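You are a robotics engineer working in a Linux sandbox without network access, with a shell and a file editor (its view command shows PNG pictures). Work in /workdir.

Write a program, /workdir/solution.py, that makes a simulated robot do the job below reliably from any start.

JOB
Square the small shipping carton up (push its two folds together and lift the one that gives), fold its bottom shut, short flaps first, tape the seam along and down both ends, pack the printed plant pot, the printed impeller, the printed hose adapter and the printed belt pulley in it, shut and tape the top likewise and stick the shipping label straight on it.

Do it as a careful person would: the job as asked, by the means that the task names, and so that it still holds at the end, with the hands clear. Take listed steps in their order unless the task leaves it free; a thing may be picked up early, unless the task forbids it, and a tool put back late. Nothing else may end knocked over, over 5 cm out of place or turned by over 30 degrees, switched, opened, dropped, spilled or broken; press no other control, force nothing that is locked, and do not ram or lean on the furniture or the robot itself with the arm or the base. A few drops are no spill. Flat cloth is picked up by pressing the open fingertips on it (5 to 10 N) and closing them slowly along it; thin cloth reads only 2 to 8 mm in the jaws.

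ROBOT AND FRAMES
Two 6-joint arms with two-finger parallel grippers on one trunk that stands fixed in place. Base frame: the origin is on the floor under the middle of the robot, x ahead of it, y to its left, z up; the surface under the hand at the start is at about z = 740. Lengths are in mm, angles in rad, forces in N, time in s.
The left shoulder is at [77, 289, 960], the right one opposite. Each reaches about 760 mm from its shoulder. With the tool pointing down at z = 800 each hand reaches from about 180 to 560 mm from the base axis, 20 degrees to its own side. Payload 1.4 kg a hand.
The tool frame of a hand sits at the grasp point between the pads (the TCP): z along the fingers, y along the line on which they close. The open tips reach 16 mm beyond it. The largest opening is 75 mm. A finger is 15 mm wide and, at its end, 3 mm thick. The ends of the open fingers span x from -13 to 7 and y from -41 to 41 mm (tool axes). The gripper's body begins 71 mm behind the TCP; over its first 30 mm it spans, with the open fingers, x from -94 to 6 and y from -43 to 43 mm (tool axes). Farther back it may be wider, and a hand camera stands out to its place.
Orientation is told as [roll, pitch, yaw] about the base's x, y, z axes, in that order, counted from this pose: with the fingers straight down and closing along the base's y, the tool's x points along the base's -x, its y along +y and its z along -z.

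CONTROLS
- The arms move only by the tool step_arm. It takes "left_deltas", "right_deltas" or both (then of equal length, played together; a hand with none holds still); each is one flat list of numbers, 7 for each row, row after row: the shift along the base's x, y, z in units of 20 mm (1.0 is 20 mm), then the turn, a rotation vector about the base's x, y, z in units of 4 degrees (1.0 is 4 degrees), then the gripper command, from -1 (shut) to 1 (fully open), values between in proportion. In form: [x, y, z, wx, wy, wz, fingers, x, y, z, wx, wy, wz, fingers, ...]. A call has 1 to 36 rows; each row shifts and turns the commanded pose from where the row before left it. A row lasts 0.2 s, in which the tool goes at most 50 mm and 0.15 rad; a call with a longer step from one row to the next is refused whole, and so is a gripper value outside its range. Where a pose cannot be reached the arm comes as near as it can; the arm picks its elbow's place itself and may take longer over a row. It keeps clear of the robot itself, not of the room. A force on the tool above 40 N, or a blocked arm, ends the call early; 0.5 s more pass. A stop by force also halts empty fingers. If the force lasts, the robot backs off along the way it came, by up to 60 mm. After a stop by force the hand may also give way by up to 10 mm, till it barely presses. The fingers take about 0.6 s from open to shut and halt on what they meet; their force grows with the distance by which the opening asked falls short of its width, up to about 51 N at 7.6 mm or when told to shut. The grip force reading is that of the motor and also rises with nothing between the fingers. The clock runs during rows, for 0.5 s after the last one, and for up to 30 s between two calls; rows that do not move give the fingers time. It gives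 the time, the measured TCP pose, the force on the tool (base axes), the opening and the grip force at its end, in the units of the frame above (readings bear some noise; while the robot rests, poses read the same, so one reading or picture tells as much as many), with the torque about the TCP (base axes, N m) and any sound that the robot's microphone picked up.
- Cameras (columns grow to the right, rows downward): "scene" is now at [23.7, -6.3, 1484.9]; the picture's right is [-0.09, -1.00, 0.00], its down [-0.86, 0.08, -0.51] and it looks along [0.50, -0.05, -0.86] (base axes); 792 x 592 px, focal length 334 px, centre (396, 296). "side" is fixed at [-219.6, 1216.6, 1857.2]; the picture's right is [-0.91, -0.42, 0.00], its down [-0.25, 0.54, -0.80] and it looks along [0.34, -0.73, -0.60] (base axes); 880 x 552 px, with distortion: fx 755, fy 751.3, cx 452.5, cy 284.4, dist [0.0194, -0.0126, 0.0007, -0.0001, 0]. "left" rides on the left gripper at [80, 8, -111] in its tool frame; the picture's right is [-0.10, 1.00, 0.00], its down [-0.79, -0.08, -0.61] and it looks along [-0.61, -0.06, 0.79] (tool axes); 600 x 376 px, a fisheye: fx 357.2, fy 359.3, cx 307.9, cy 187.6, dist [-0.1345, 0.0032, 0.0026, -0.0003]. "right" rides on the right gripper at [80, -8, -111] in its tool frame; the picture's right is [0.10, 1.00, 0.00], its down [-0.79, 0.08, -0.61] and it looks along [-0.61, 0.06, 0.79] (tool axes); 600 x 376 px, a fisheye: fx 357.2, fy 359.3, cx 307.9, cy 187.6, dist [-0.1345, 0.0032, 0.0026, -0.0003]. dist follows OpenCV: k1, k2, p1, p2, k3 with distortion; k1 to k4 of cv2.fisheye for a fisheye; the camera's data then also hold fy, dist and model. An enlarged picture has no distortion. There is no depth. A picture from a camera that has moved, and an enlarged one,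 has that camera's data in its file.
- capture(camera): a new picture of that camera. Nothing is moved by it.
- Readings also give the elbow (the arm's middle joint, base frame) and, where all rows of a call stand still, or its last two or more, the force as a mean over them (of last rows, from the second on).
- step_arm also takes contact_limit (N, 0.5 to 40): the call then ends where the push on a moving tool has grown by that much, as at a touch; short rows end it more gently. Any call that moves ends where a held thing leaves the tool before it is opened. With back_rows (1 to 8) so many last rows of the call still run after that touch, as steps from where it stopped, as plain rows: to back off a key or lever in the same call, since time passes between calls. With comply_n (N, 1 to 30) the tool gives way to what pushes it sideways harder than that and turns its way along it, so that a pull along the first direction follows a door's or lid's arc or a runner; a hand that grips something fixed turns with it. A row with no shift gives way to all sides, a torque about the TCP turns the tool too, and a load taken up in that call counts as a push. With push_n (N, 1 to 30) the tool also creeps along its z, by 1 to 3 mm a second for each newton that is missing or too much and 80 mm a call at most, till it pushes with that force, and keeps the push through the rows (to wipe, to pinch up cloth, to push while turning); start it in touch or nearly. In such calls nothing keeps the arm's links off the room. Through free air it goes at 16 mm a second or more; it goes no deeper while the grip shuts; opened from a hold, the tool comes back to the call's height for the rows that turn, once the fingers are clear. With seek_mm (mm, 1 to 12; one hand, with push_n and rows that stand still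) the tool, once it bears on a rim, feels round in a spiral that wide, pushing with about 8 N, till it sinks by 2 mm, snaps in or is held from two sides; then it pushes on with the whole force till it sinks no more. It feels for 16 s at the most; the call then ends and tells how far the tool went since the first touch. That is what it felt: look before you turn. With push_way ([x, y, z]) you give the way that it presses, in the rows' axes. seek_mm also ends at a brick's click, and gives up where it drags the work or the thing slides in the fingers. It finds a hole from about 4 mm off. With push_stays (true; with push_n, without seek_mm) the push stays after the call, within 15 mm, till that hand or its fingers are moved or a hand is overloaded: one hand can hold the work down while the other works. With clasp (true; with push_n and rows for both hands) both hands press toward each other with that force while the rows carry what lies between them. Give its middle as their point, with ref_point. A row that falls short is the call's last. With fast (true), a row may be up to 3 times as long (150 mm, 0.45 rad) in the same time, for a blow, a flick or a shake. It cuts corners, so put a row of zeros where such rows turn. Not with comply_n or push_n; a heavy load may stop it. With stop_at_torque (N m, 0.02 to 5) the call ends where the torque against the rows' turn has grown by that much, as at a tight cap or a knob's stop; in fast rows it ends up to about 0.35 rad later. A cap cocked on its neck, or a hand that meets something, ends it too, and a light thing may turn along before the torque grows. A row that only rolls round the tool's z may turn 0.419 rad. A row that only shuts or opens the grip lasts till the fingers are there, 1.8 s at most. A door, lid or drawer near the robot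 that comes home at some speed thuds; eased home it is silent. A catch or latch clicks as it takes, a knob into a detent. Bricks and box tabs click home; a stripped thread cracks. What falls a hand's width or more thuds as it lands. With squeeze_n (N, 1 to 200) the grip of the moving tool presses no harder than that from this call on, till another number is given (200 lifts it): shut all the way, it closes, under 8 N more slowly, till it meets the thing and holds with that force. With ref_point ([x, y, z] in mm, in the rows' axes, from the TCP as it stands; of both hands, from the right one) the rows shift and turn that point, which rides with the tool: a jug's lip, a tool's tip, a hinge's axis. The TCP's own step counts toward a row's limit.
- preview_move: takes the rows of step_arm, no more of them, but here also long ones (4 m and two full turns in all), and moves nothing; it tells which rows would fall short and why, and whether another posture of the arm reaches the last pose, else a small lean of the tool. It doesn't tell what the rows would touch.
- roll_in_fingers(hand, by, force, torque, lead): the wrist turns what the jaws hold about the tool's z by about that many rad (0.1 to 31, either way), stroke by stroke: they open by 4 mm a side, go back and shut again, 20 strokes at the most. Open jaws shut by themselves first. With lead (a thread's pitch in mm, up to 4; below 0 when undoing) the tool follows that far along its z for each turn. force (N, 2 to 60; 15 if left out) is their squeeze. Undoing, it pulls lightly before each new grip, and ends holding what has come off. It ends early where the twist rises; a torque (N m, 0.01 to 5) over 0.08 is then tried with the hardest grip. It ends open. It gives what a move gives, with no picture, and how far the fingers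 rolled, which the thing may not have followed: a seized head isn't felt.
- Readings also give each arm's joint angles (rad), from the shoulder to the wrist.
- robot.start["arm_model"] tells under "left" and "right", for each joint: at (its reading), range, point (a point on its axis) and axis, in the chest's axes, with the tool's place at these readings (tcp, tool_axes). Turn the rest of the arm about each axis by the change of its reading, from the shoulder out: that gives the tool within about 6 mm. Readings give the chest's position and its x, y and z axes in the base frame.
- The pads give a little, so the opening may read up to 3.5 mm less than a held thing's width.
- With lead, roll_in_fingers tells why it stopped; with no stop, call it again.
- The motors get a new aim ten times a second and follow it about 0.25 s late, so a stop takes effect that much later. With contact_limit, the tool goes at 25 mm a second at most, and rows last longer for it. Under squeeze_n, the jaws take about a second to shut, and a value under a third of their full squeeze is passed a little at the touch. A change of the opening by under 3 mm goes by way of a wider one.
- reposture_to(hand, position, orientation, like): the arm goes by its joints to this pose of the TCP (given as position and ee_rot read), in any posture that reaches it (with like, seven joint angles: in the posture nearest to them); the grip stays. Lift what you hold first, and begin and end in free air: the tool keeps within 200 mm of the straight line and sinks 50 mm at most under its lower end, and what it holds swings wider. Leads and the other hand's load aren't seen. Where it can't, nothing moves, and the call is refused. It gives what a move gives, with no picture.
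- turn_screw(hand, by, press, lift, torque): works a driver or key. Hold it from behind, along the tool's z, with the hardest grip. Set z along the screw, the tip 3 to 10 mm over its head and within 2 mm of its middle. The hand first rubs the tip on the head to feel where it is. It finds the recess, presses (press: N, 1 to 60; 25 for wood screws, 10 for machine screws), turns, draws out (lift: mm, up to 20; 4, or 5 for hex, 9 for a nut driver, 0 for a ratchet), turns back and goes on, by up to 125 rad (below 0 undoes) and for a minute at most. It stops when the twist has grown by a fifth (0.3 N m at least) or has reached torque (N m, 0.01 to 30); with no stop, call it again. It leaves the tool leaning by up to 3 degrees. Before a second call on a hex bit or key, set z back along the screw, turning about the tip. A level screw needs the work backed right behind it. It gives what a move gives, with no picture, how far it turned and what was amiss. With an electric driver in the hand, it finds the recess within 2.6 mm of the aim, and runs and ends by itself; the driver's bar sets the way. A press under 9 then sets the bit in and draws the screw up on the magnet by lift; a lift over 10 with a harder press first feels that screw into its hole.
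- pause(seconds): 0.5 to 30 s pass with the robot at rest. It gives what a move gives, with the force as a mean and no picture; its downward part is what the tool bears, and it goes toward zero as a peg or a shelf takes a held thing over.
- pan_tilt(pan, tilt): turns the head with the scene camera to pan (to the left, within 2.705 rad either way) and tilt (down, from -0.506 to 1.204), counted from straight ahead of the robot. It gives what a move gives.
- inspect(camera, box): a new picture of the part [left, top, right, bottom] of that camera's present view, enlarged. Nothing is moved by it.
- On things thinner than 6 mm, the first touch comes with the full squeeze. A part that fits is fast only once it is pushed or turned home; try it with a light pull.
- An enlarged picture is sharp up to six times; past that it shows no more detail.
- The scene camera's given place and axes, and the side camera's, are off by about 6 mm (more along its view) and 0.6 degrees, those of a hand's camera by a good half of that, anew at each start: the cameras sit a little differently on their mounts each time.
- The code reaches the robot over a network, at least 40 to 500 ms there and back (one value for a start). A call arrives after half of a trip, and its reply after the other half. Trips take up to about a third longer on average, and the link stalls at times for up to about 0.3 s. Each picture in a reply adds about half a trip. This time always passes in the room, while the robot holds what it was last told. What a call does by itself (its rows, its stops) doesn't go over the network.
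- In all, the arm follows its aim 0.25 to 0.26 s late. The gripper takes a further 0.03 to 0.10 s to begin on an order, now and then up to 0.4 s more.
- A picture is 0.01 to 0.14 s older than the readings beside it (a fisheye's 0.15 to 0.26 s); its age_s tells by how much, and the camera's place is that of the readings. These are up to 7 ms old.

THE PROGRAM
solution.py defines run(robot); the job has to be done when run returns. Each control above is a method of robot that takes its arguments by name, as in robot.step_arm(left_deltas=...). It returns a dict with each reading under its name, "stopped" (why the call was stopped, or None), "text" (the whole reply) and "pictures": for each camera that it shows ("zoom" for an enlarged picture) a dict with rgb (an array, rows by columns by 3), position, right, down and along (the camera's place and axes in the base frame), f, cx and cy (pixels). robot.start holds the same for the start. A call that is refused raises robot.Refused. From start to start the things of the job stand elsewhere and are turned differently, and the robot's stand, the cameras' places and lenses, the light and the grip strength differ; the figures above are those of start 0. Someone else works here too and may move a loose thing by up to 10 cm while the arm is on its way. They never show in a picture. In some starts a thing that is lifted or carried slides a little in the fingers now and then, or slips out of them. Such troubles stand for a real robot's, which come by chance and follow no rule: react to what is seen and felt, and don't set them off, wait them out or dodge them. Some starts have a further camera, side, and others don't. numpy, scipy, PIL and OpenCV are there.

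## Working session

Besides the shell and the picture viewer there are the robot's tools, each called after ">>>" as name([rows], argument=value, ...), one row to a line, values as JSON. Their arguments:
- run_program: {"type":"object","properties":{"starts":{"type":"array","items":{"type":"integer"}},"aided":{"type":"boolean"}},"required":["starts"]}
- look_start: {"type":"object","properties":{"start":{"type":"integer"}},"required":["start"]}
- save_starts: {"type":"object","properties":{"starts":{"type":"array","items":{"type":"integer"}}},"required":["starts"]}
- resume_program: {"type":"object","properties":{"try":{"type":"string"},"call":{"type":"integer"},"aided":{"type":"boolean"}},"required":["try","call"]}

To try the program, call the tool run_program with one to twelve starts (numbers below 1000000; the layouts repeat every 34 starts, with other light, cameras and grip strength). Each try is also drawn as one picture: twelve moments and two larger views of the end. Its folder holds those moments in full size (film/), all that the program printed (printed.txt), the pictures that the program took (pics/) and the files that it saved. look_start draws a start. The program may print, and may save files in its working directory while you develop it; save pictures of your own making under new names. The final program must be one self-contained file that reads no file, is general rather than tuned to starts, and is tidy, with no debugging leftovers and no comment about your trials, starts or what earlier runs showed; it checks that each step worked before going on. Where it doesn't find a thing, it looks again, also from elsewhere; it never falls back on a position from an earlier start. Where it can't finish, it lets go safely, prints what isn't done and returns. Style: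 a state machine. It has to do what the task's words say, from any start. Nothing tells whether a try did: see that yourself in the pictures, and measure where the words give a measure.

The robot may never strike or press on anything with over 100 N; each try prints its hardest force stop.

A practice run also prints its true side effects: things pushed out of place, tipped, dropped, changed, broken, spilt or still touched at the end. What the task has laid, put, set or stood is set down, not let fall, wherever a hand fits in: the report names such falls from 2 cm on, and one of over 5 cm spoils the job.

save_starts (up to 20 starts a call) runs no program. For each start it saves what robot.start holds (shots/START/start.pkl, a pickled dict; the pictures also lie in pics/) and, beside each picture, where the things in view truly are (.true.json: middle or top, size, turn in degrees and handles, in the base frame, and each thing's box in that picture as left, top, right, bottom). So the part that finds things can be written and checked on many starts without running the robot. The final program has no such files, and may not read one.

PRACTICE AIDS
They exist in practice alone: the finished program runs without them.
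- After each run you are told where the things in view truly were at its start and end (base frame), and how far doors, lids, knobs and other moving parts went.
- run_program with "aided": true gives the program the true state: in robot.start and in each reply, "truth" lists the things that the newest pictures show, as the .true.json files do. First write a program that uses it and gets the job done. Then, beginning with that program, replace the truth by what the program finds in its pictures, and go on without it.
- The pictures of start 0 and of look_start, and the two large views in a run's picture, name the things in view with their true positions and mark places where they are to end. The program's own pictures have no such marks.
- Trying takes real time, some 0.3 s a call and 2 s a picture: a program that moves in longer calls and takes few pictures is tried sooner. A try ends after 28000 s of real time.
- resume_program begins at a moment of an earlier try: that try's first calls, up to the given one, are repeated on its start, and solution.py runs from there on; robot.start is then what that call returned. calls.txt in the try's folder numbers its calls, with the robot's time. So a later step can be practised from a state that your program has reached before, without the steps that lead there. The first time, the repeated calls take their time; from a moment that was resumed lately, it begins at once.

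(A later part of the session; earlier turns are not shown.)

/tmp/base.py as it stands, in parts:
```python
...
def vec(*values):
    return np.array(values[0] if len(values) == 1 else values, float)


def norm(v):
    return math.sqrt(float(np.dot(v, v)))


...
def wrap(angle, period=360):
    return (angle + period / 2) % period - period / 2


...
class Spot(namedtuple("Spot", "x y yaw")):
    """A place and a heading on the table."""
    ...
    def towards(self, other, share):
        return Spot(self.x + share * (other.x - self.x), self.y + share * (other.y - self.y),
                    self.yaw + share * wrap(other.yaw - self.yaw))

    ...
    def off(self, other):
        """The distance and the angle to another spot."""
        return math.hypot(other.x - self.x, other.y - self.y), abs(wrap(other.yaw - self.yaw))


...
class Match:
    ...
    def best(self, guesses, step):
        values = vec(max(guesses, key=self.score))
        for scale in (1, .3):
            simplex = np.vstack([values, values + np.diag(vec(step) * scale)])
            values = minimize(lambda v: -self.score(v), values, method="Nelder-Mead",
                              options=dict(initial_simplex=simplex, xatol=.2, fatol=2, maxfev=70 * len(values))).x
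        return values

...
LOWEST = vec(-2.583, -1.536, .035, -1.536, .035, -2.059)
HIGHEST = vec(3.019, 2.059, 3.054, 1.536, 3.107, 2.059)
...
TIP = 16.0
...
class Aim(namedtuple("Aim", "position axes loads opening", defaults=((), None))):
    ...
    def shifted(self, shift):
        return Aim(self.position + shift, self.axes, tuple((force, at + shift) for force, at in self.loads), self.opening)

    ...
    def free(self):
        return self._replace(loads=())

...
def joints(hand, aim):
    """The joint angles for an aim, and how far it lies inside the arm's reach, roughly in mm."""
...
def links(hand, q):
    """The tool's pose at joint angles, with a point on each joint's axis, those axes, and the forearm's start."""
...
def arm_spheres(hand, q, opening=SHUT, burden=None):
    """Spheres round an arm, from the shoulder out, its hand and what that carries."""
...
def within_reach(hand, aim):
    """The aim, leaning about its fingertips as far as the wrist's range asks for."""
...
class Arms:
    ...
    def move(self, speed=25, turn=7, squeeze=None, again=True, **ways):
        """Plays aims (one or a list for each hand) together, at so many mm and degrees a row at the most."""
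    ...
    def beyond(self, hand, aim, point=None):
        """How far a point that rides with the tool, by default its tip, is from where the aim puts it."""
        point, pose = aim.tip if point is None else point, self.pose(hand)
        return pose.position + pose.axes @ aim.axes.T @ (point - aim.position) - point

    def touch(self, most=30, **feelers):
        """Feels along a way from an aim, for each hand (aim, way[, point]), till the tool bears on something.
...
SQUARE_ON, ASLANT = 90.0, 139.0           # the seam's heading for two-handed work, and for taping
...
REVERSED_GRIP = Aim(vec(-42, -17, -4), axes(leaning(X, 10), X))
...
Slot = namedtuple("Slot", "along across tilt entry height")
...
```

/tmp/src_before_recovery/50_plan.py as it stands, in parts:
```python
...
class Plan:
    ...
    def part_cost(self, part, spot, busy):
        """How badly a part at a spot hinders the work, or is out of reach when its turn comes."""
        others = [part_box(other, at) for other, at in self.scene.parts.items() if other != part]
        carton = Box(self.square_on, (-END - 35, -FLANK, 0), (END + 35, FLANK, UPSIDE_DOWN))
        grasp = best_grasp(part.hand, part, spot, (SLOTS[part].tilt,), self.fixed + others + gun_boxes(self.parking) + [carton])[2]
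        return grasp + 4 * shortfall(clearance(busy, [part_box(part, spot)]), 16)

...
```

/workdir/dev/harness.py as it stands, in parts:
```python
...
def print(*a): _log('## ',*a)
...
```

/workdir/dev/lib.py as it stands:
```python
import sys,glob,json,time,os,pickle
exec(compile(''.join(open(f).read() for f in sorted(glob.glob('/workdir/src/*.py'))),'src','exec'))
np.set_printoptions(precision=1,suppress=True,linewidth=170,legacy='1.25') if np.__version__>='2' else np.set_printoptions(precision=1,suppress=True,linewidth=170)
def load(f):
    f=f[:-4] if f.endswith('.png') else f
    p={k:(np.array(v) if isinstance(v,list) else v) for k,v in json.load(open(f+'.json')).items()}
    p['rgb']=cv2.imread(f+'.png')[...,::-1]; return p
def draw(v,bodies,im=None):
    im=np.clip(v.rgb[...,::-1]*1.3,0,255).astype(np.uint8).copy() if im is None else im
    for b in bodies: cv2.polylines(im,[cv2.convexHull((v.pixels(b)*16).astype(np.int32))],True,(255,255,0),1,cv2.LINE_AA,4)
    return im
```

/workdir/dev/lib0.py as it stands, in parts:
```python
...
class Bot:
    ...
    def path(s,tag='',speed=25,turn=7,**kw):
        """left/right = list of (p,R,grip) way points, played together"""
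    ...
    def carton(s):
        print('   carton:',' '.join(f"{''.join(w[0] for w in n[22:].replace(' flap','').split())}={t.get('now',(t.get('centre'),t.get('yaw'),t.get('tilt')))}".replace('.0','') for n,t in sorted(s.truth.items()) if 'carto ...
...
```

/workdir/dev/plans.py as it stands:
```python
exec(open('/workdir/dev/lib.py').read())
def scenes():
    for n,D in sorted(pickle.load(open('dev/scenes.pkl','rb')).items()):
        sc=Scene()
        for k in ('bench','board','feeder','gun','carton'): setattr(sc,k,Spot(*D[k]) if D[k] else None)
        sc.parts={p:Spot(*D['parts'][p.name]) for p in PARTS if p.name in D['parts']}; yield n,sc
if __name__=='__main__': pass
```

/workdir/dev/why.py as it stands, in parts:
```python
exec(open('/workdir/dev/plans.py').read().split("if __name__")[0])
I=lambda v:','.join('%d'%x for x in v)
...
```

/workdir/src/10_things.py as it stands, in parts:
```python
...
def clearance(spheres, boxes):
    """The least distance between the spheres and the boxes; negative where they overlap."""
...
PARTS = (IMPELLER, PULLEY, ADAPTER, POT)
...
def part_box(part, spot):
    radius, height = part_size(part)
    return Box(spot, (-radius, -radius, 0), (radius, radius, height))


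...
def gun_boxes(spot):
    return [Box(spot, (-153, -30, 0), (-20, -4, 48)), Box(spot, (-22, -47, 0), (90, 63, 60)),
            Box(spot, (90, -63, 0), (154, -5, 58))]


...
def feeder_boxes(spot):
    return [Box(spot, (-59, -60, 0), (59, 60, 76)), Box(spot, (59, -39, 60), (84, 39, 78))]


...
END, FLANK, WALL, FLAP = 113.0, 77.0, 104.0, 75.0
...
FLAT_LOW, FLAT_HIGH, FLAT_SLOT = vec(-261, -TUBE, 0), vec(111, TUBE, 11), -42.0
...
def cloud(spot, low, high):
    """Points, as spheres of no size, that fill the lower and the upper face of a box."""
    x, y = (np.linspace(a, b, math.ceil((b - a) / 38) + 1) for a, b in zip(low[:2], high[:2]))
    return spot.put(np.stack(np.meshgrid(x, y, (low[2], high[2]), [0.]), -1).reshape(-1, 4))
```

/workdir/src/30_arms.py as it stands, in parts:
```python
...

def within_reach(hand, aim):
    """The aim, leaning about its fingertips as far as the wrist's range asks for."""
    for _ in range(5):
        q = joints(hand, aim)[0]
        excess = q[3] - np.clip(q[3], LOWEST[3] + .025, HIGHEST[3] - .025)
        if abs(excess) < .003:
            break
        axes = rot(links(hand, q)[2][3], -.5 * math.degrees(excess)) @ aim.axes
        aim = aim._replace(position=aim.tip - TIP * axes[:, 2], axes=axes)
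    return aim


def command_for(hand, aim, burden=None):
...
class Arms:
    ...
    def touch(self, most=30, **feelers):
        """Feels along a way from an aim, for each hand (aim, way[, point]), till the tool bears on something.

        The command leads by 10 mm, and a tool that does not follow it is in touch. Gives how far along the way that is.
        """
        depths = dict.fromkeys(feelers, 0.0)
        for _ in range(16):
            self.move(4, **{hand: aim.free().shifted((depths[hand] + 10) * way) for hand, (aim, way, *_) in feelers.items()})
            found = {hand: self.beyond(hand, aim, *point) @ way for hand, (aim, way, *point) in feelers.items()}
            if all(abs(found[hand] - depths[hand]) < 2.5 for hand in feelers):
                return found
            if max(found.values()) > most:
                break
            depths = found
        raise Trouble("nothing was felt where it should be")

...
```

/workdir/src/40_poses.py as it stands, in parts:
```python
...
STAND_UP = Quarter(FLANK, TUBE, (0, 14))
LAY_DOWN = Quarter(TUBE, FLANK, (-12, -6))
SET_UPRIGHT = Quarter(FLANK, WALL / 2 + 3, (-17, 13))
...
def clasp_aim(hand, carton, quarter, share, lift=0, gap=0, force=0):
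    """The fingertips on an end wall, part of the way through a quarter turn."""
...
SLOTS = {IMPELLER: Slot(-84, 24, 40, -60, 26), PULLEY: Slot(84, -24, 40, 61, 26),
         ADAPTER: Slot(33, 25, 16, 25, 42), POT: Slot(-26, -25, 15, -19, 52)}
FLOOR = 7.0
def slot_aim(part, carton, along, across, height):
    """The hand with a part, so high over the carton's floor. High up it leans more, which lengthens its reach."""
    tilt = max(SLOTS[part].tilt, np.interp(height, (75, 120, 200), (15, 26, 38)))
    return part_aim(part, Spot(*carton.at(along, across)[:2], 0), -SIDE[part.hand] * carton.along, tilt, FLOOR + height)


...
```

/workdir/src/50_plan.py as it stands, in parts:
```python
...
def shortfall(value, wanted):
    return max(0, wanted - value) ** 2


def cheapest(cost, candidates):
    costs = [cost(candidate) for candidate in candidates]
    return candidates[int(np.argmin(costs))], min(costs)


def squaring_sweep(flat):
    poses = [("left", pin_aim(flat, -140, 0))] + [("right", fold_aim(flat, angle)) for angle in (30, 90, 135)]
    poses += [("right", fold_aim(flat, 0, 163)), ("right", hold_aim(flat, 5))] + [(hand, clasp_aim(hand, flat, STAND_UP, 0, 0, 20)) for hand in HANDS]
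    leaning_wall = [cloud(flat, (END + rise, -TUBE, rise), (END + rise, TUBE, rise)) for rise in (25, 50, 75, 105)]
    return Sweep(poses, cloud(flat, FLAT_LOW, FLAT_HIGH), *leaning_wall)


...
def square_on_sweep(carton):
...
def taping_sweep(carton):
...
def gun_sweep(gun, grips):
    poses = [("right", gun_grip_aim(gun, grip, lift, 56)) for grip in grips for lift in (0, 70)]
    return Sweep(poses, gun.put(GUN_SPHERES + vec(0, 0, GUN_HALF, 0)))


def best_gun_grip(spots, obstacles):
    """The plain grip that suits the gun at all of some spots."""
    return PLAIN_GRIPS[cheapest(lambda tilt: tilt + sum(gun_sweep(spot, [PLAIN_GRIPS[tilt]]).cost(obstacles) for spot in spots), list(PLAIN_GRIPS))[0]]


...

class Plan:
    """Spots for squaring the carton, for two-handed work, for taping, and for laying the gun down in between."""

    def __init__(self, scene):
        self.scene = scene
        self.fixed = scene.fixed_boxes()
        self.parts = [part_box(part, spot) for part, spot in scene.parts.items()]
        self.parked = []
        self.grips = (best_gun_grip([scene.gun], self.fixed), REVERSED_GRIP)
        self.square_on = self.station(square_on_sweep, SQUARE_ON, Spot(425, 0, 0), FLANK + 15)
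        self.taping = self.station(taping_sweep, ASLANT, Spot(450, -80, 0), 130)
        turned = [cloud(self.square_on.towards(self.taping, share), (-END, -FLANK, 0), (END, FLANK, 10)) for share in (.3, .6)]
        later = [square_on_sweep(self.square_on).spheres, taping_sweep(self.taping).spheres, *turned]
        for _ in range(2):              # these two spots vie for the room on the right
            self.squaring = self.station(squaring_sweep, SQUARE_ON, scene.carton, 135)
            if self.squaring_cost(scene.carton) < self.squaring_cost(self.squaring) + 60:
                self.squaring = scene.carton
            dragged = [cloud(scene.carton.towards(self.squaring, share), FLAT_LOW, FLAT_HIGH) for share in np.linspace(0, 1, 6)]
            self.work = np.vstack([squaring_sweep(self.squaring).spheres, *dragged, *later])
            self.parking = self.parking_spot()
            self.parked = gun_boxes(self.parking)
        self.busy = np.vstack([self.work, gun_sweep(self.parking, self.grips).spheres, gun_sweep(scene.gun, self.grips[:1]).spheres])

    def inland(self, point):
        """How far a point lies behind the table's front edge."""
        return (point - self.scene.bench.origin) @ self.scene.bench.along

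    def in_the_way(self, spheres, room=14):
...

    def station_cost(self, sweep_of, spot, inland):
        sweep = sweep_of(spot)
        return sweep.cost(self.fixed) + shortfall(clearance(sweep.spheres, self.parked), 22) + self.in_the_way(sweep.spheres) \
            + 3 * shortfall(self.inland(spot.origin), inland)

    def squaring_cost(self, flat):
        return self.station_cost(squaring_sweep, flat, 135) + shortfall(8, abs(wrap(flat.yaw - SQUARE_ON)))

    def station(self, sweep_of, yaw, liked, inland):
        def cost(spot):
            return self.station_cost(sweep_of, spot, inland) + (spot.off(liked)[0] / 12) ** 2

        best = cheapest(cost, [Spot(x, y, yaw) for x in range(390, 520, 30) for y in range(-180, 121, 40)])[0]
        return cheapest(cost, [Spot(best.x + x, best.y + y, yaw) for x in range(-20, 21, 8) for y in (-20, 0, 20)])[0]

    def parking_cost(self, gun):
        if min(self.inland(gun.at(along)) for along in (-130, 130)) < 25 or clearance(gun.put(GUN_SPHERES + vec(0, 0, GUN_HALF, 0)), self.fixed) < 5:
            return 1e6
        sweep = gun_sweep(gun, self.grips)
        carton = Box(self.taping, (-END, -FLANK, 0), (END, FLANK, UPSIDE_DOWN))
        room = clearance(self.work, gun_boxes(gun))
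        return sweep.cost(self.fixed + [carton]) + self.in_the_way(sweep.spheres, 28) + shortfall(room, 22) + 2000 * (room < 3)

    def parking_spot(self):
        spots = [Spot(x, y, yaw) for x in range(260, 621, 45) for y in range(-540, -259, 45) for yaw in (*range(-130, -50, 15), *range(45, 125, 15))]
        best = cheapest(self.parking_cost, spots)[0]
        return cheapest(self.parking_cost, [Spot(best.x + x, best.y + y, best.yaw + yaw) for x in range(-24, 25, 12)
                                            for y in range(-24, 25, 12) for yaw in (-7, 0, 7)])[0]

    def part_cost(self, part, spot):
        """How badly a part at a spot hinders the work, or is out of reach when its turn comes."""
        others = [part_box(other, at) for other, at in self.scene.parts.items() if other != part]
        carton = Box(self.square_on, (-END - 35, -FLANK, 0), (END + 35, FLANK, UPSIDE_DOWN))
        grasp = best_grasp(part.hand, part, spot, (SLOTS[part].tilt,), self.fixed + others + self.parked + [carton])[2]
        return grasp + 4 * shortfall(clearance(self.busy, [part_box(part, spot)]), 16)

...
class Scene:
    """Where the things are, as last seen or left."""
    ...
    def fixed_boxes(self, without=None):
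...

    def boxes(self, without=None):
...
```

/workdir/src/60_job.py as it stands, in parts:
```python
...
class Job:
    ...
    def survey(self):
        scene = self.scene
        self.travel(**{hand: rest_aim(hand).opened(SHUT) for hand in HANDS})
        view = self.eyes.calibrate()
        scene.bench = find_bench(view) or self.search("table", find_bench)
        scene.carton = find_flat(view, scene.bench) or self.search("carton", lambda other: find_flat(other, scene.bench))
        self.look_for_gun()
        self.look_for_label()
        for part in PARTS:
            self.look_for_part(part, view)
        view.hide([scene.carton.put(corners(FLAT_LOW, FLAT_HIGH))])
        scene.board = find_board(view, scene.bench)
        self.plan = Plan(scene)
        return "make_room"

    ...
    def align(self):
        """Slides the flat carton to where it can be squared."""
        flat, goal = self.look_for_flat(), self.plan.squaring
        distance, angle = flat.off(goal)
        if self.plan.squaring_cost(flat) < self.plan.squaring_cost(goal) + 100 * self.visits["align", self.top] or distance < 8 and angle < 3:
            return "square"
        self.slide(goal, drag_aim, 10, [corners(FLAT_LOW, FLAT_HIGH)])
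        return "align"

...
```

```bash
cd /workdir && cat > /tmp/e.py <<'E'
import sys; sys.path.insert(0,'/workdir/dev'); from ed import *
sub('30_arms','''        The command leads by 10 mm, and a tool that does not follow it is in touch. Gives how far along the way that is.
        """
        depths = dict.fromkeys(feelers, 0.0)
        for _ in range(16):
            self.move(4, **{hand: aim.free().shifted((depths[hand] + 10) * way) for hand, (aim, way, *_) in feelers.items()})
            found = {hand: self.beyond(hand, aim, *point) @ way for hand, (aim, way, *point) in feelers.items()}
            if all(abs(found[hand] - depths[hand]) < 2.5 for hand in feelers):
                return found
            if max(found.values()) > most:
                break
            depths = found
''','''        The command leads by a little more than friction makes the tool lag, and a tool that does not follow it is in touch.
        Gives how far along the way that is.
        """
        depths, leads, lags = dict.fromkeys(feelers, 0.0), dict.fromkeys(feelers, 10.0), dict.fromkeys(feelers, 11.0)
        for step in range(18):
            self.move(4, **{hand: aim.free().shifted((depths[hand] + leads[hand]) * way) for hand, (aim, way) in feelers.items()})
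            found = {hand: self.beyond(hand, aim) @ way for hand, (aim, way) in feelers.items()}
            if step and all(abs(found[hand] - depths[hand]) < 2.5 for hand in feelers):
                return found
            if max(found.values()) > most:
                break
            lags = {hand: min(lags[hand], depths[hand] + leads[hand] - found[hand]) for hand in feelers}
            depths, leads = found, {hand: max(10, lag + 6) for hand, lag in lags.items()}
''')
sub('30_arms','for each hand (aim, way[, point]), till','for each hand (aim, way), till')
fn('30_arms','within_reach','''def within_reach(hand, aim):
    """The aim, leaning about its fingertips as far as the wrist's range asks for, and rolled a little if need be."""
    for _ in range(5):
        q = joints(hand, aim)[0]
        pitch, _, roll = (q - np.clip(q, LOWEST + .025, HIGHEST - .025))[3:]
        excess = vec(.5 * pitch, 0, roll * (abs(roll) < .15))
        if norm(excess) < .0015:
            break
        axes = Rotation.from_rotvec(-excess @ links(hand, q)[2][3:]).as_matrix() @ aim.axes
        aim = aim._replace(position=aim.tip - TIP * axes[:, 2], axes=axes)
    return aim
''')
sub('40_poses','np.interp(height, (75, 120, 200), (15, 26, 38))','np.interp(height, (52, 75, 120, 200), (15, 21, 30, 42))')
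sub('40_poses','POT: Slot(-26, -25, 15, -19, 52)','POT: Slot(-20, -25, 15, -17, 52)')
sub('50_plan','''        for _ in range(2):              # these two spots vie for the room on the right
            self.squaring = self.station(squaring_sweep, SQUARE_ON, scene.carton, 135)
            if self.squaring_cost(scene.carton) < self.squaring_cost(self.squaring) + 60:
                self.squaring = scene.carton
            dragged = [cloud(scene.carton.towards(self.squaring, share), FLAT_LOW, FLAT_HIGH) for share in np.linspace(0, 1, 6)]
            self.work = np.vstack([squaring_sweep(self.squaring).spheres, *dragged, *later])
            self.parking = self.parking_spot()
            self.parked = gun_boxes(self.parking)
        self.busy''','''        self.work = np.vstack([cloud(scene.carton, FLAT_LOW, FLAT_HIGH), *later])
        options = []
        for self.parked in ([], gun_boxes(self.parking_spot()), None):            # the gun and the squaring vie for the room on the right
            self.parked = gun_boxes(options[0][2]) if self.parked is None else self.parked
            squaring = self.station(squaring_sweep, SQUARE_ON, scene.carton, 135)
            if self.squaring_cost(scene.carton) < self.squaring_cost(squaring) + 60:
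                squaring = scene.carton
            dragged = [cloud(scene.carton.towards(squaring, share), FLAT_LOW, FLAT_HIGH) for share in np.linspace(0, 1, 6)]
            self.work, self.parked = np.vstack([squaring_sweep(squaring).spheres, *dragged, *later]), []
            parking = self.parking_spot()
            options.append((self.squaring_cost(squaring) + self.parking_cost(parking), squaring, parking, self.work))
        _, self.squaring, self.parking, self.work = min(options, key=lambda option: option[0])
        self.parked = gun_boxes(self.parking)
        self.busy''')
sub('50_plan','''        best = cheapest(self.parking_cost, spots)[0]
        return cheapest(self.parking_cost, [Spot(best.x + x, best.y + y, best.yaw + yaw) for x in range(-24, 25, 12)
                                            for y in range(-24, 25, 12) for yaw in (-7, 0, 7)])[0]''','''        return cheapest(self.parking_cost, [Spot(good.x + x, good.y + y, good.yaw + yaw) for good in sorted(spots, key=self.parking_cost)[:4]
                                            for x in range(-24, 25, 12) for y in range(-24, 25, 12) for yaw in (-7, 0, 7)])[0]''')
E
python3 /tmp/e.py; grep -n "\.touch(" src/*.py | grep -v "Z))\|along))" ; cat dev/why.py | head -30; cat > /tmp/t.py <<'E'
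exec(open('/workdir/dev/lib.py').read())
import time
for f in sorted(glob.glob('/workdir/runs/119_*/scene.pkl')):
    d=pickle.load(open(f,'rb')); sc=Scene()
    for k in ('bench','board','feeder','gun','carton'): setattr(sc,k,d[k] and Spot(*d[k]))
    sc.parts={p:Spot(*d['parts'][p.name]) for p in PARTS}
    t=time.time(); pl=Plan(sc); sw=gun_sweep(pl.parking,pl.grips)
    print(f[14:25],np.round(pl.squaring),round(pl.squaring_cost(pl.squaring)),np.round(pl.square_on),np.round(pl.parking),round(pl.parking_cost(pl.parking)),'r%d f%d w%d'%(sw.reach,clearance(sw.spheres,pl.fixed),clearance(pl.work,gun_boxes(pl.parking))),round(time.time()-t,1))
E
python3 /tmp/t.py
```

```text
src/60_job.py:260:            height += 12 - arms.touch(height + 40, **{hand: (low, -Z)})[hand] - 7 * abs(grip.axes[2, 0])
src/60_job.py:297:        depth = arms.touch(**{hand: (aim, -Z)})[hand]
src/60_job.py:360:        depths = arms.touch(**{hand: (aim_of(hand, start, height + 2), -Z) for hand in HANDS})
exec(open('/workdir/dev/plans.py').read().split("if __name__")[0])
I=lambda v:','.join('%d'%x for x in v)
def why(sc,sweep_of,spot,obs,lim=12):
    got=[]; init=Sweep.__init__
    def spy(s,poses,*cl): got.append((list(poses),cl)); init(s,poses,*cl)
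    Sweep.__init__=spy; sweep_of(spot); Sweep.__init__=init
    poses,cl=got[0]; o=[]
    for i,p in enumerate(poses):
        s=Sweep([p]); cs=[clearance(s.spheres,[b]) for b in obs]; k=int(np.argmin(cs)); tr=clearance(s.spheres,TRUNK)
        if s.reach<lim+8 or cs[k]<lim or tr<lim: o.append('%d%s r%d t%d b%d:%d'%(i,p[0][0],s.reach,tr,k,cs[k]))
    for c in cl:
        cs=[clearance(c,[b]) for b in obs]; k=int(np.argmin(cs))
        if cs[k]<lim: o.append('cloud b%d:%d'%(k,cs[k]))
    return ' | '.join(o)
if __name__=='__main__':
  for n,sc in scenes():
    if len(sys.argv)>1 and str(n) not in sys.argv[1:]: continue
    pl=Plan(sc); obs=pl.fixed+gun_boxes(sc.gun)
    print(n,'feeder',I(sc.feeder),'board',sc.board and I(sc.board))
    for nm,f,s in (('sq',squaring_sweep,pl.squaring),('on',square_on_sweep,pl.square_on),('tp',taping_sweep,pl.taping)): print('   ',nm,I(s),why(sc,f,s,obs if nm!='tp' else pl.fixed))
119_start11 [454. -60.  90.] 120 [400.   0.  90.] [ 464 -507 -130] 17 r35 f17 w30 5.6
119_start12 [484.  60.  90.] 174 [438. -40.  90.] [ 530 -372 -107] 820 r17 f9 w3 3.8
119_start14 [484. -40.  90.] 157 [446. -20.  90.] [ 575 -426   45] 91 r30 f15 w16 4.8
119_start18 [476.  20.  90.] 242 [424. -40.  90.] [ 509 -429 -115] 77 r33 f16 w15 4.2
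119_start19 [484.   0.  90.] 0 [424. -40.  90.] [ 281 -360  -92] 121 r86 f38 w21 4.1
119_start20 [446. -40.  90.] 126 [416.   0.  90.] [ 440 -495 -130] 2 r34 f29 w20 4.7
119_start21 [454. -60.  90.] 243 [424. -40.  90.] [ 464 -507 -130] 16 r35 f18 w26 4.8
119_start23 [484. 100.  90.] 252 [438. -20.  90.] [ 587 -291   60] 214 r32 f8 w16 3.6
119_start24 [518.  58.  83.] 144 [438. -20.  90.] [ 530 -405 -107] 19 r33 f24 w17 3.8
119_start25 [ 446. -140.   90.] 150 [394.   0.  90.] [ 440 -564 -137] 45 r34 f15 w20 4.8
119_start3/ [498.   0.  90.] 246 [438. -20.  90.] [ 575 -417   45] 70 r27 f24 w18 4.0
119_start9/ [ 446. -100.   90.] 56 [416. -80.  90.] [ 473 -507 -130] 69 r33 f17 w15 5.4
```

```bash
cd /workdir && cat > /tmp/e.py <<'E'
import sys; sys.path.insert(0,'/workdir/dev'); from ed import *
s=open('/workdir/src/50_plan.py').read()
a=s.index("        later = [square_on_sweep(self.square_on)"); b=s.index("        self.busy = ")
s=s[:a]+'''        later = np.vstack([square_on_sweep(self.square_on).spheres, taping_sweep(self.taping).spheres, *turned])
        options = [self.share_room(later, [])]
        for gun in (options[0].parking, self.parking_spot(np.vstack([later, cloud(scene.carton, FLAT_LOW, FLAT_HIGH)]))):
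            options.append(self.share_room(later, gun_boxes(gun)))
        _, self.squaring, self.parking, self.work = min(options, key=lambda option: option.cost)
'''+s[b:]
s=s.replace("        self.parked = []\n","")
s=s.replace('''    def inland(self, point):''','''    def share_room(self, later, avoided):
        """The squaring and the gun vie for the room on the right. The squaring takes its spot first, but avoids some boxes."""
        flat = self.scene.carton
        squaring = self.station(squaring_sweep, SQUARE_ON, flat, 135, avoided)
        if self.squaring_cost(flat, avoided) < self.squaring_cost(squaring, avoided) + 60:
            squaring = flat
        dragged = [cloud(flat.towards(squaring, share), FLAT_LOW, FLAT_HIGH) for share in np.linspace(0, 1, 6)]
        work = np.vstack([squaring_sweep(squaring).spheres, *dragged, later])
        parking = self.parking_spot(work)
        return Option(self.squaring_cost(squaring, []) + self.parking_cost(parking, work), squaring, parking, work)

    def inland(self, point):''')
s=s.replace('''    def station_cost(self, sweep_of, spot, inland):''','''    def station_cost(self, sweep_of, spot, inland, avoided):''')
s=s.replace("shortfall(clearance(sweep.spheres, self.parked), 22)","shortfall(clearance(sweep.spheres, avoided), 22)")
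s=s.replace('''    def squaring_cost(self, flat):
        return self.station_cost(squaring_sweep, flat, 135)''','''    def squaring_cost(self, flat, avoided):
        return self.station_cost(squaring_sweep, flat, 135, avoided)''')
s=s.replace('''    def station(self, sweep_of, yaw, liked, inland):
        def cost(spot):
            return self.station_cost(sweep_of, spot, inland)''','''    def station(self, sweep_of, yaw, liked, inland, avoided=()):
        def cost(spot):
            return self.station_cost(sweep_of, spot, inland, avoided)''')
s=s.replace("def parking_cost(self, gun):","def parking_cost(self, gun, work):").replace("room = clearance(self.work, gun_boxes(gun))","room = clearance(work, gun_boxes(gun))")
a=s.index("    def parking_spot(self):"); b=s.index("    def part_cost(")
s=s[:a]+'''    def parking_spot(self, work):
        def cost(gun):
            return self.parking_cost(gun, work)

        spots = [Spot(x, y, yaw) for x in range(260, 621, 45) for y in range(-540, -259, 45) for yaw in (*range(-130, -50, 15), *range(45, 125, 15))]
        return cheapest(cost, [Spot(good.x + x, good.y + y, good.yaw + yaw) for good in sorted(spots, key=cost)[:4]
                               for x in range(-24, 25, 12) for y in range(-24, 25, 12) for yaw in (-7, 0, 7)])[0]

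'''+s[b:]
s=s.replace("self.fixed + others + self.parked + [carton]","self.fixed + others + gun_boxes(self.parking) + [carton]")
s=s.replace('''class Plan:
''','''Option = namedtuple("Option", "cost squaring parking work")


class Plan:
''')
open('/workdir/src/50_plan.py','w').write(s)
sub('60_job','''        if self.plan.squaring_cost(flat) < self.plan.squaring_cost(goal) + 100 * self.visits["align", self.top] or distance < 8 and angle < 3:
''','''        present, planned = (self.plan.squaring_cost(spot, gun_boxes(self.plan.parking)) for spot in (flat, goal))
        if present < planned + 100 * self.visits["align", self.top] or distance < 8 and angle < 3:
''')
E
python3 /tmp/e.py; grep -n "def clearance" -A12 src/00_geometry.py; grep -n "parked" src/*.py; cat > /tmp/t.py <<'E'
exec(open('/workdir/dev/lib.py').read())
d=pickle.load(open('/workdir/runs/119_start12/scene.pkl','rb')); sc=Scene()
for k in ('bench','board','feeder','gun','carton'): setattr(sc,k,d[k] and Spot(*d[k]))
sc.parts={p:Spot(*d['parts'][p.name]) for p in PARTS}
pl=Plan(sc); print(pl.squaring,pl.square_on,pl.taping,pl.parking,sc.gun)
def show(g):
    sw=gun_sweep(g,pl.grips); G=gun_boxes(g)
    print(np.round(g),round(pl.parking_cost(g,pl.work)),'r%d'%sw.reach,[round(clearance(sw.spheres,[b])) for b in pl.fixed[:3]],'sq %d on %d tp %d'%tuple(clearance(s.spheres,G) for s in (squaring_sweep(pl.squaring),square_on_sweep(pl.square_on),taping_sweep(pl.taping))))
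spots=[Spot(x,y,yaw) for x in range(380,680,15) for y in range(-430,-230,12) for yaw in (*range(-135,-50,7),*range(45,135,7))]
c=[pl.parking_cost(s,pl.work) for s in spots]
for i in np.argsort(c)[:12]: show(spots[i])
E
python3 /tmp/t.py
```

```text
Spot(x=484, y=60, yaw=90.0) Spot(x=438, y=-40, yaw=90.0) Spot(x=476, y=-60, yaw=139.0) Spot(x=530, y=-372, yaw=-107) Spot(x=651.6241350354078, y=-302.4907563524522, yaw=-11.073490183403013)
[ 590 -310   59] 750 r29 [6, 22, 0] sq 6 on 26 tp 13
[ 530 -370 -107] 804 r16 [11, 82, 64] sq 15 on 3 tp 38
[ 590 -322   59] 942 r25 [-6, 17, -4] sq 13 on 25 tp 22
[ 575 -310   66] 1047 r27 [-4, 19, -1] sq 3 on 15 tp 6
[ 605 -310   59] 1052 r14 [6, 24, 2] sq 6 on 39 tp 8
[ 575 -310   59] 1057 r37 [6, 18, -5] sq 3 on 13 tp 18
[ 605 -334   52] 1088 r17 [-6, 15, -5] sq 23 on 29 tp 22
[ 620 -322   52] 1125 r11 [6, 22, -1] sq 18 on 45 tp 13
[ 605 -322   52] 1128 r13 [6, 20, -1] sq 11 on 37 tp 12
[ 515 -370 -107] 1136 r15 [11, 82, 64] sq 11 on 3 tp 30
[ 575 -322   59] 1136 r40 [-6, 12, -10] sq 10 on 18 tp 23
[ 545 -358 -100] 1183 r23 [14, 84, 67] sq 3 on 3 tp 24
```

```bash
cd /workdir && cat > /tmp/e.py <<'E'
import sys; sys.path.insert(0,'/workdir/dev'); from ed import *
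s=open('/workdir/src/50_plan.py').read()
a=s.index('Option = namedtuple'); b=s.index("    def inland(self, point):")
s=s[:a]+'''def best_plan(scene):
    """The stations and the gun vie for the room on the right, so the stations also try giving way to likely spots of the gun."""
    first = Plan(scene, [])
    guns = first.parking, first.parking_spot(np.vstack([first.later, cloud(scene.carton, FLAT_LOW, FLAT_HIGH)]))
    return min([first] + [Plan(scene, gun_boxes(gun)) for gun in guns], key=lambda plan: plan.cost)


class Plan:
    """Stations for squaring the carton, for two-handed work and for taping, and a spot for laying the gun down in between."""

    def __init__(self, scene, avoided):
        self.scene, self.avoided = scene, avoided
        self.fixed = scene.fixed_boxes()
        self.parts = [part_box(part, spot) for part, spot in scene.parts.items()]
        self.grips = (best_gun_grip([scene.gun], self.fixed), REVERSED_GRIP)
        self.square_on = self.station(self.square_on_cost, Spot(425, 0, SQUARE_ON))
        self.taping = self.station(self.taping_cost, Spot(450, -80, ASLANT))
        self.squaring = self.station(self.squaring_cost, scene.carton._replace(yaw=SQUARE_ON))
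        if self.squaring_cost(scene.carton) < self.squaring_cost(self.squaring) + 60:
            self.squaring = scene.carton
        turned = [cloud(self.square_on.towards(self.taping, share), (-END, -FLANK, 0), (END, FLANK, 10)) for share in (.3, .6)]
        dragged = [cloud(scene.carton.towards(self.squaring, share), FLAT_LOW, FLAT_HIGH) for share in np.linspace(0, 1, 6)]
        self.later = np.vstack([square_on_sweep(self.square_on).spheres, taping_sweep(self.taping).spheres, *turned])
        self.work = np.vstack([squaring_sweep(self.squaring).spheres, *dragged, self.later])
        self.parking = self.parking_spot(self.work)
        self.busy = np.vstack([self.work, gun_sweep(self.parking, self.grips).spheres, gun_sweep(scene.gun, self.grips[:1]).spheres])
        self.avoided = []
        self.cost = self.square_on_cost(self.square_on) + self.taping_cost(self.taping) + self.squaring_cost(self.squaring) \\
            + self.parking_cost(self.parking, self.work)
        self.avoided = gun_boxes(self.parking)

'''+s[b:]
a=s.index("    def station_cost("); b=s.index("    def parking_cost(")
s=s[:a]+'''    def station_cost(self, sweep, spot, inland):
        return sweep.cost(self.fixed) + shortfall(clearance(sweep.spheres, self.avoided), 22) + self.in_the_way(sweep.spheres) \\
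            + 3 * shortfall(self.inland(spot.origin), inland)

    def square_on_cost(self, carton):
        return self.station_cost(square_on_sweep(carton), carton, FLANK + 15)

    def taping_cost(self, carton):
        return self.station_cost(taping_sweep(carton), carton, 130)

    def squaring_cost(self, flat):
        return self.station_cost(squaring_sweep(flat), flat, 135) + shortfall(8, abs(wrap(flat.yaw - SQUARE_ON)))

    @staticmethod
    def station(cost_of, liked):
        def cost(spot):
            return cost_of(spot) + (spot.off(liked)[0] / 12) ** 2

        best = cheapest(cost, [Spot(x, y, liked.yaw) for x in range(390, 520, 30) for y in range(-180, 121, 40)])[0]
        return cheapest(cost, [Spot(best.x + x, best.y + y, liked.yaw) for x in range(-20, 21, 8) for y in range(-20, 21, 10)])[0]

'''+s[b:]
open('/workdir/src/50_plan.py','w').write(s)
sub('60_job','''        present, planned = (self.plan.squaring_cost(spot, gun_boxes(self.plan.parking)) for spot in (flat, goal))
        if present < planned + 100 * self.visits["align", self.top] or distance < 8 and angle < 3:
''','''        if self.plan.squaring_cost(flat) < self.plan.squaring_cost(goal) + 100 * self.visits["align", self.top] or distance < 8 and angle < 3:
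''')
sub('60_job','self.plan = Plan(scene)','self.plan = best_plan(scene)')
E
python3 /tmp/e.py; sed -i 's/pl=Plan(sc)/pl=best_plan(sc)/' dev/why2.py dev/why.py; grep -n "def clearance" -A12 src/*.py; cat > dev/pl.py <<'E'
exec(open('/workdir/dev/lib.py').read())
import time
from multiprocessing import Pool
def one(f):
    d=pickle.load(open(f,'rb')); sc=Scene()
    for k in ('bench','board','feeder','gun','carton'): setattr(sc,k,d[k] and Spot(*d[k]))
    sc.parts={p:Spot(*d['parts'][p.name]) for p in PARTS}
    t=time.time(); pl=best_plan(sc); sw=gun_sweep(pl.parking,pl.grips); I=lambda v:','.join('%d'%x for x in v)
    o=f[14:25]
    for n,s,w in (('sq',pl.squaring,squaring_sweep),('on',pl.square_on,square_on_sweep),('tp',pl.taping,taping_sweep)):
        w=w(s); o+=' %s %s r%d f%d g%d'%(n,I(s[:2]),w.reach,clearance(w.spheres,pl.fixed),clearance(w.spheres,gun_boxes(pl.parking)))
    return o+' pk %s r%d f%d %.1fs'%(I(pl.parking),sw.reach,clearance(sw.spheres,pl.fixed),time.time()-t)
with Pool(2) as p: print('\n'.join(p.map(one,sorted(sum((glob.glob('/workdir/runs/%s*/scene.pkl'%r) for r in sys.argv[1:]),[])))))
E
python3 dev/pl.py 119 118_start22 118_start2/ 118_start10
```

```text
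src/10_things.py:15:def clearance(spheres, boxes):
src/10_things.py-16-    """The least distance between the spheres and the boxes; negative where they overlap."""
src/10_things.py-17-    if not boxes:
src/10_things.py-18-        return 999.0
src/10_things.py-19-    local = (spheres[:, :3] - vec([b.centre for b in boxes])[:, None]) @ vec([b.axes for b in boxes])
src/10_things.py-20-    out = np.abs(local) - vec([b.half for b in boxes])[:, None]
src/10_things.py-21-    distance = np.sqrt((np.maximum(out, 0) ** 2).sum(2)) + np.minimum(out.max(2), 0)
src/10_things.py-22-    return float((distance - spheres[:, 3]).min())
src/10_things.py-23-
src/10_things.py-24-
src/10_things.py-25-def separation(a, b):
src/10_things.py-26-    """The least distance between two sets of spheres."""
src/10_things.py-27-    return float((np.sqrt(((a[:, None, :3] - b[:, :3]) ** 2).sum(2)) - a[:, None, 3] - b[:, 3]).min())
118_start10 sq 476,20 r86 f37 g13 on 416,-20 r30 f22 g14 tp 446,-80 r41 f80 g28 pk 587,-360,52 r29 f20 6.6s
118_start22 sq 484,80 r57 f38 g24 on 438,-30 r29 f70 g21 tp 476,-50 r40 f89 g26 pk 587,-315,60 r28 f29 6.2s
119_start11 sq 446,-50 r54 f20 g24 on 400,0 r32 f1 g42 tp 446,-80 r41 f72 g97 pk 473,-483,-123 r48 f27 7.3s
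119_start12 sq 476,70 r66 f14 g10 on 438,-30 r29 f10 g24 tp 476,-40 r45 f42 g25 pk 587,-303,60 r31 f2 5.8s
119_start14 sq 484,-40 r80 f18 g16 on 446,-30 r23 f-2 g13 tp 476,-60 r35 f95 g85 pk 575,-426,45 r30 f15 7.0s
119_start18 sq 468,30 r76 f23 g15 on 424,-50 r23 f13 g14 tp 446,-80 r41 f79 g75 pk 485,-429,-115 r34 f16 6.3s
119_start19 sq 484,0 r89 f29 g43 on 424,-50 r23 f16 g21 tp 446,-80 r41 f61 g126 pk 281,-360,-92 r86 f38 6.5s
119_start20 sq 446,-40 r57 f27 g25 on 416,0 r36 f38 g38 tp 446,-80 r41 f69 g104 pk 440,-495,-130 r34 f29 7.1s
119_start21 sq 446,-50 r54 f19 g28 on 424,-40 r27 f0 g20 tp 446,-80 r41 f69 g98 pk 485,-483,-123 r39 f27 7.3s
119_start23 sq 484,90 r52 f17 g15 on 438,-20 r31 f28 g32 tp 484,-30 r41 f48 g23 pk 596,-291,60 r25 f11 5.8s
119_start24 sq 518,58 r51 f17 g22 on 438,-20 r31 f49 g17 tp 476,-60 r35 f83 g67 pk 530,-405,-107 r33 f24 5.8s
119_start25 sq 446,-130 r43 f16 g21 on 394,0 r27 f8 g95 tp 416,-110 r39 f18 g122 pk 461,-552,-130 r33 f22 7.1s
119_start3/ sq 490,-10 r86 f25 g23 on 438,-20 r31 f24 g18 tp 476,-60 r35 f69 g78 pk 575,-417,45 r27 f24 6.3s
119_start9/ sq 446,-100 r47 f20 g15 on 416,-70 r13 f-1 g21 tp 446,-80 r41 f24 g111 pk 473,-507,-130 r33 f17 7.2s
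```

```bash
cd /workdir && for s in 11 9 14 21 18 19; do grep -h "find_label" runs/119_start$s/log.txt | cut -c1-90; done; grep -n "def feeder_boxes" -A6 src/10_things.py; grep -n "def clasp_aim" -B8 -A16 src/40_poses.py; cat > /tmp/t.py <<'E'
exec(open('/workdir/dev/lib.py').read())
for n,c in ((21,Spot(400,0,90)),(19,Spot(400,0,90)),(18,Spot(400,0,90)),(9,Spot(408,-60,90)),(14,Spot(438,-20,90))):
    d=pickle.load(open('/workdir/runs/119_start%d/scene.pkl'%n,'rb')); F=feeder_boxes(Spot(*d['feeder'])); o=''
    for qn,q in (('up',STAND_UP),('down',LAY_DOWN),('set',SET_UPRIGHT)):
      for share,lift,gap in ((0,0,22),(0,0,0),(.4,25,0),(1,25,0),(1,0,22)):
        S=arm_spheres('left',joints('left',clasp_aim('left',c,q,share,lift,gap))[0]); cs=[clearance(S[i:i+1],F) for i in range(len(S))]; i=int(np.argmin(cs))
        if cs[i]<22: o+=' %s%s/%d: %d s%d %s'%(qn,share,gap,cs[i],i,S[i].round())
    print(n,np.round(d['feeder']),o)
E
python3 /tmp/t.py
```

```text
   > find_label #8 543,257,-136 | 542,257,815 y-45.0 t0
   > find_label #489 543,257,-136 | 542,257,815 y-45.0 t0
   > find_label #8 492,257,-136 | 492,257,815 y-45.0 t0
   > find_label #555 492,257,-135 | 492,257,815 y-45.0 t0
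   > find_label #8 545,311,-163 | 545,311,815 y-74.0 t0
   > find_label #589 545,311,-164 | 545,311,815 y-74.0 t0
   > find_label #8 540,257,-136 | 542,257,815 y-45.0 t0
   > find_label #570 540,257,-136 | 542,257,815 y-45.0 t0
   > find_label #8 590,307,-136 | 592,307,815 y-45.0 t0
   > find_label #517 590,306,-136 | 592,307,815 y-45.0 t0
   > find_label #8 574,345,-162 | 575,345,815 y-73.0 t0
   > find_label #562 574,345,-163 | 575,345,815 y-73.0 t0
76:def feeder_boxes(spot):
77-    return [Box(spot, (-59, -60, 0), (59, 60, 76)), Box(spot, (59, -39, 60), (84, 39, 78))]
78-
79-
80-# The instruction board leans back along its x; it is known by its brown pictures (to the left, up, radius).
81-BOARD_LEAN = 25
82-BOARD_PICTURES = ((148, 226, 28), (50, 228, 32), (-48, 228, 30), (-147, 228, 33), (148, 140, 35), (50, 142, 38),
52-            "open": Posture((-END, -FLANK, 0), (END, FLANK, UPRIGHT + FLAP), None)}
53-
54-
55-def by_end_wall(hand, carton):
56-    """The spot at which a carton that stood square on would have its end wall, on a hand's side, in the same place."""
57-    return carton.turned(SQUARE_ON - carton.yaw, carton.at(SIDE[hand] * END))
58-
59-
60:def clasp_aim(hand, carton, quarter, share, lift=0, gap=0, force=0):
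61-    """The fingertips on an end wall, part of the way through a quarter turn."""
62-    inward, turn = -SIDE[hand] * carton.along, rot(carton.along, 90 * share)
63-    tool = axes(cos(58) * leaning(carton.across, 65 - 90 * share) + sin(58) * inward, inward)
64-    height = quarter.beyond * sin(90 * share) + quarter.below * cos(90 * share) + lift
65-    point = carton.at(SIDE[hand] * (END + gap), 0, height) + turn @ (quarter.axle[0] * carton.across + quarter.axle[1] * Z)
66-    return fingertip(point, tool, 62).pushing(force * inward)
67-
68-
69-def slide_aim(hand, carton, height):
70-    """The shut fingertips on the squared carton's upper side, to slide it about."""
71-    return from_above(hand, carton.at(SIDE[hand] * 88, 0, height), 32)
72-
73-
74-def short_flap_aim(hand, carton, top, angle, gap=0, force=0, radius=50):
75-    out = SIDE[hand] * carton.along
76-    up_the_flap, off_the_flap = cos(angle) * Z - sin(angle) * out, cos(angle) * out + sin(angle) * Z
21 [ 559.  275. -136.]  down1/22: 21 s13 [463. 315. 859.  34.] set1/0: 17 s22 [431. 239. 818.  23.] set1/22: 0 s13 [482. 314. 842.  34.]
19 [ 599.  353. -162.]  set1/22: 12 s13 [482. 314. 842.  34.]
18 [ 609.  325. -136.]  set1/22: 16 s13 [482. 314. 842.  34.]
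9 [ 510.  275. -136.]  up0/22: 18 s22 [427. 201. 849.  23.] up1/22: 12 s22 [440. 201. 848.  23.] down1/22: 9 s22 [420. 201. 810.  23.] set1/0: 11 s22 [439. 179. 818.  23.] set1/22: -3 s22 [439. 201. 793.  23.]
14 [ 570.  319. -163.]  down1/22: 10 s13 [503. 292. 863.  34.] set1/22: -5 s13 [522. 292. 846.  34.]
```

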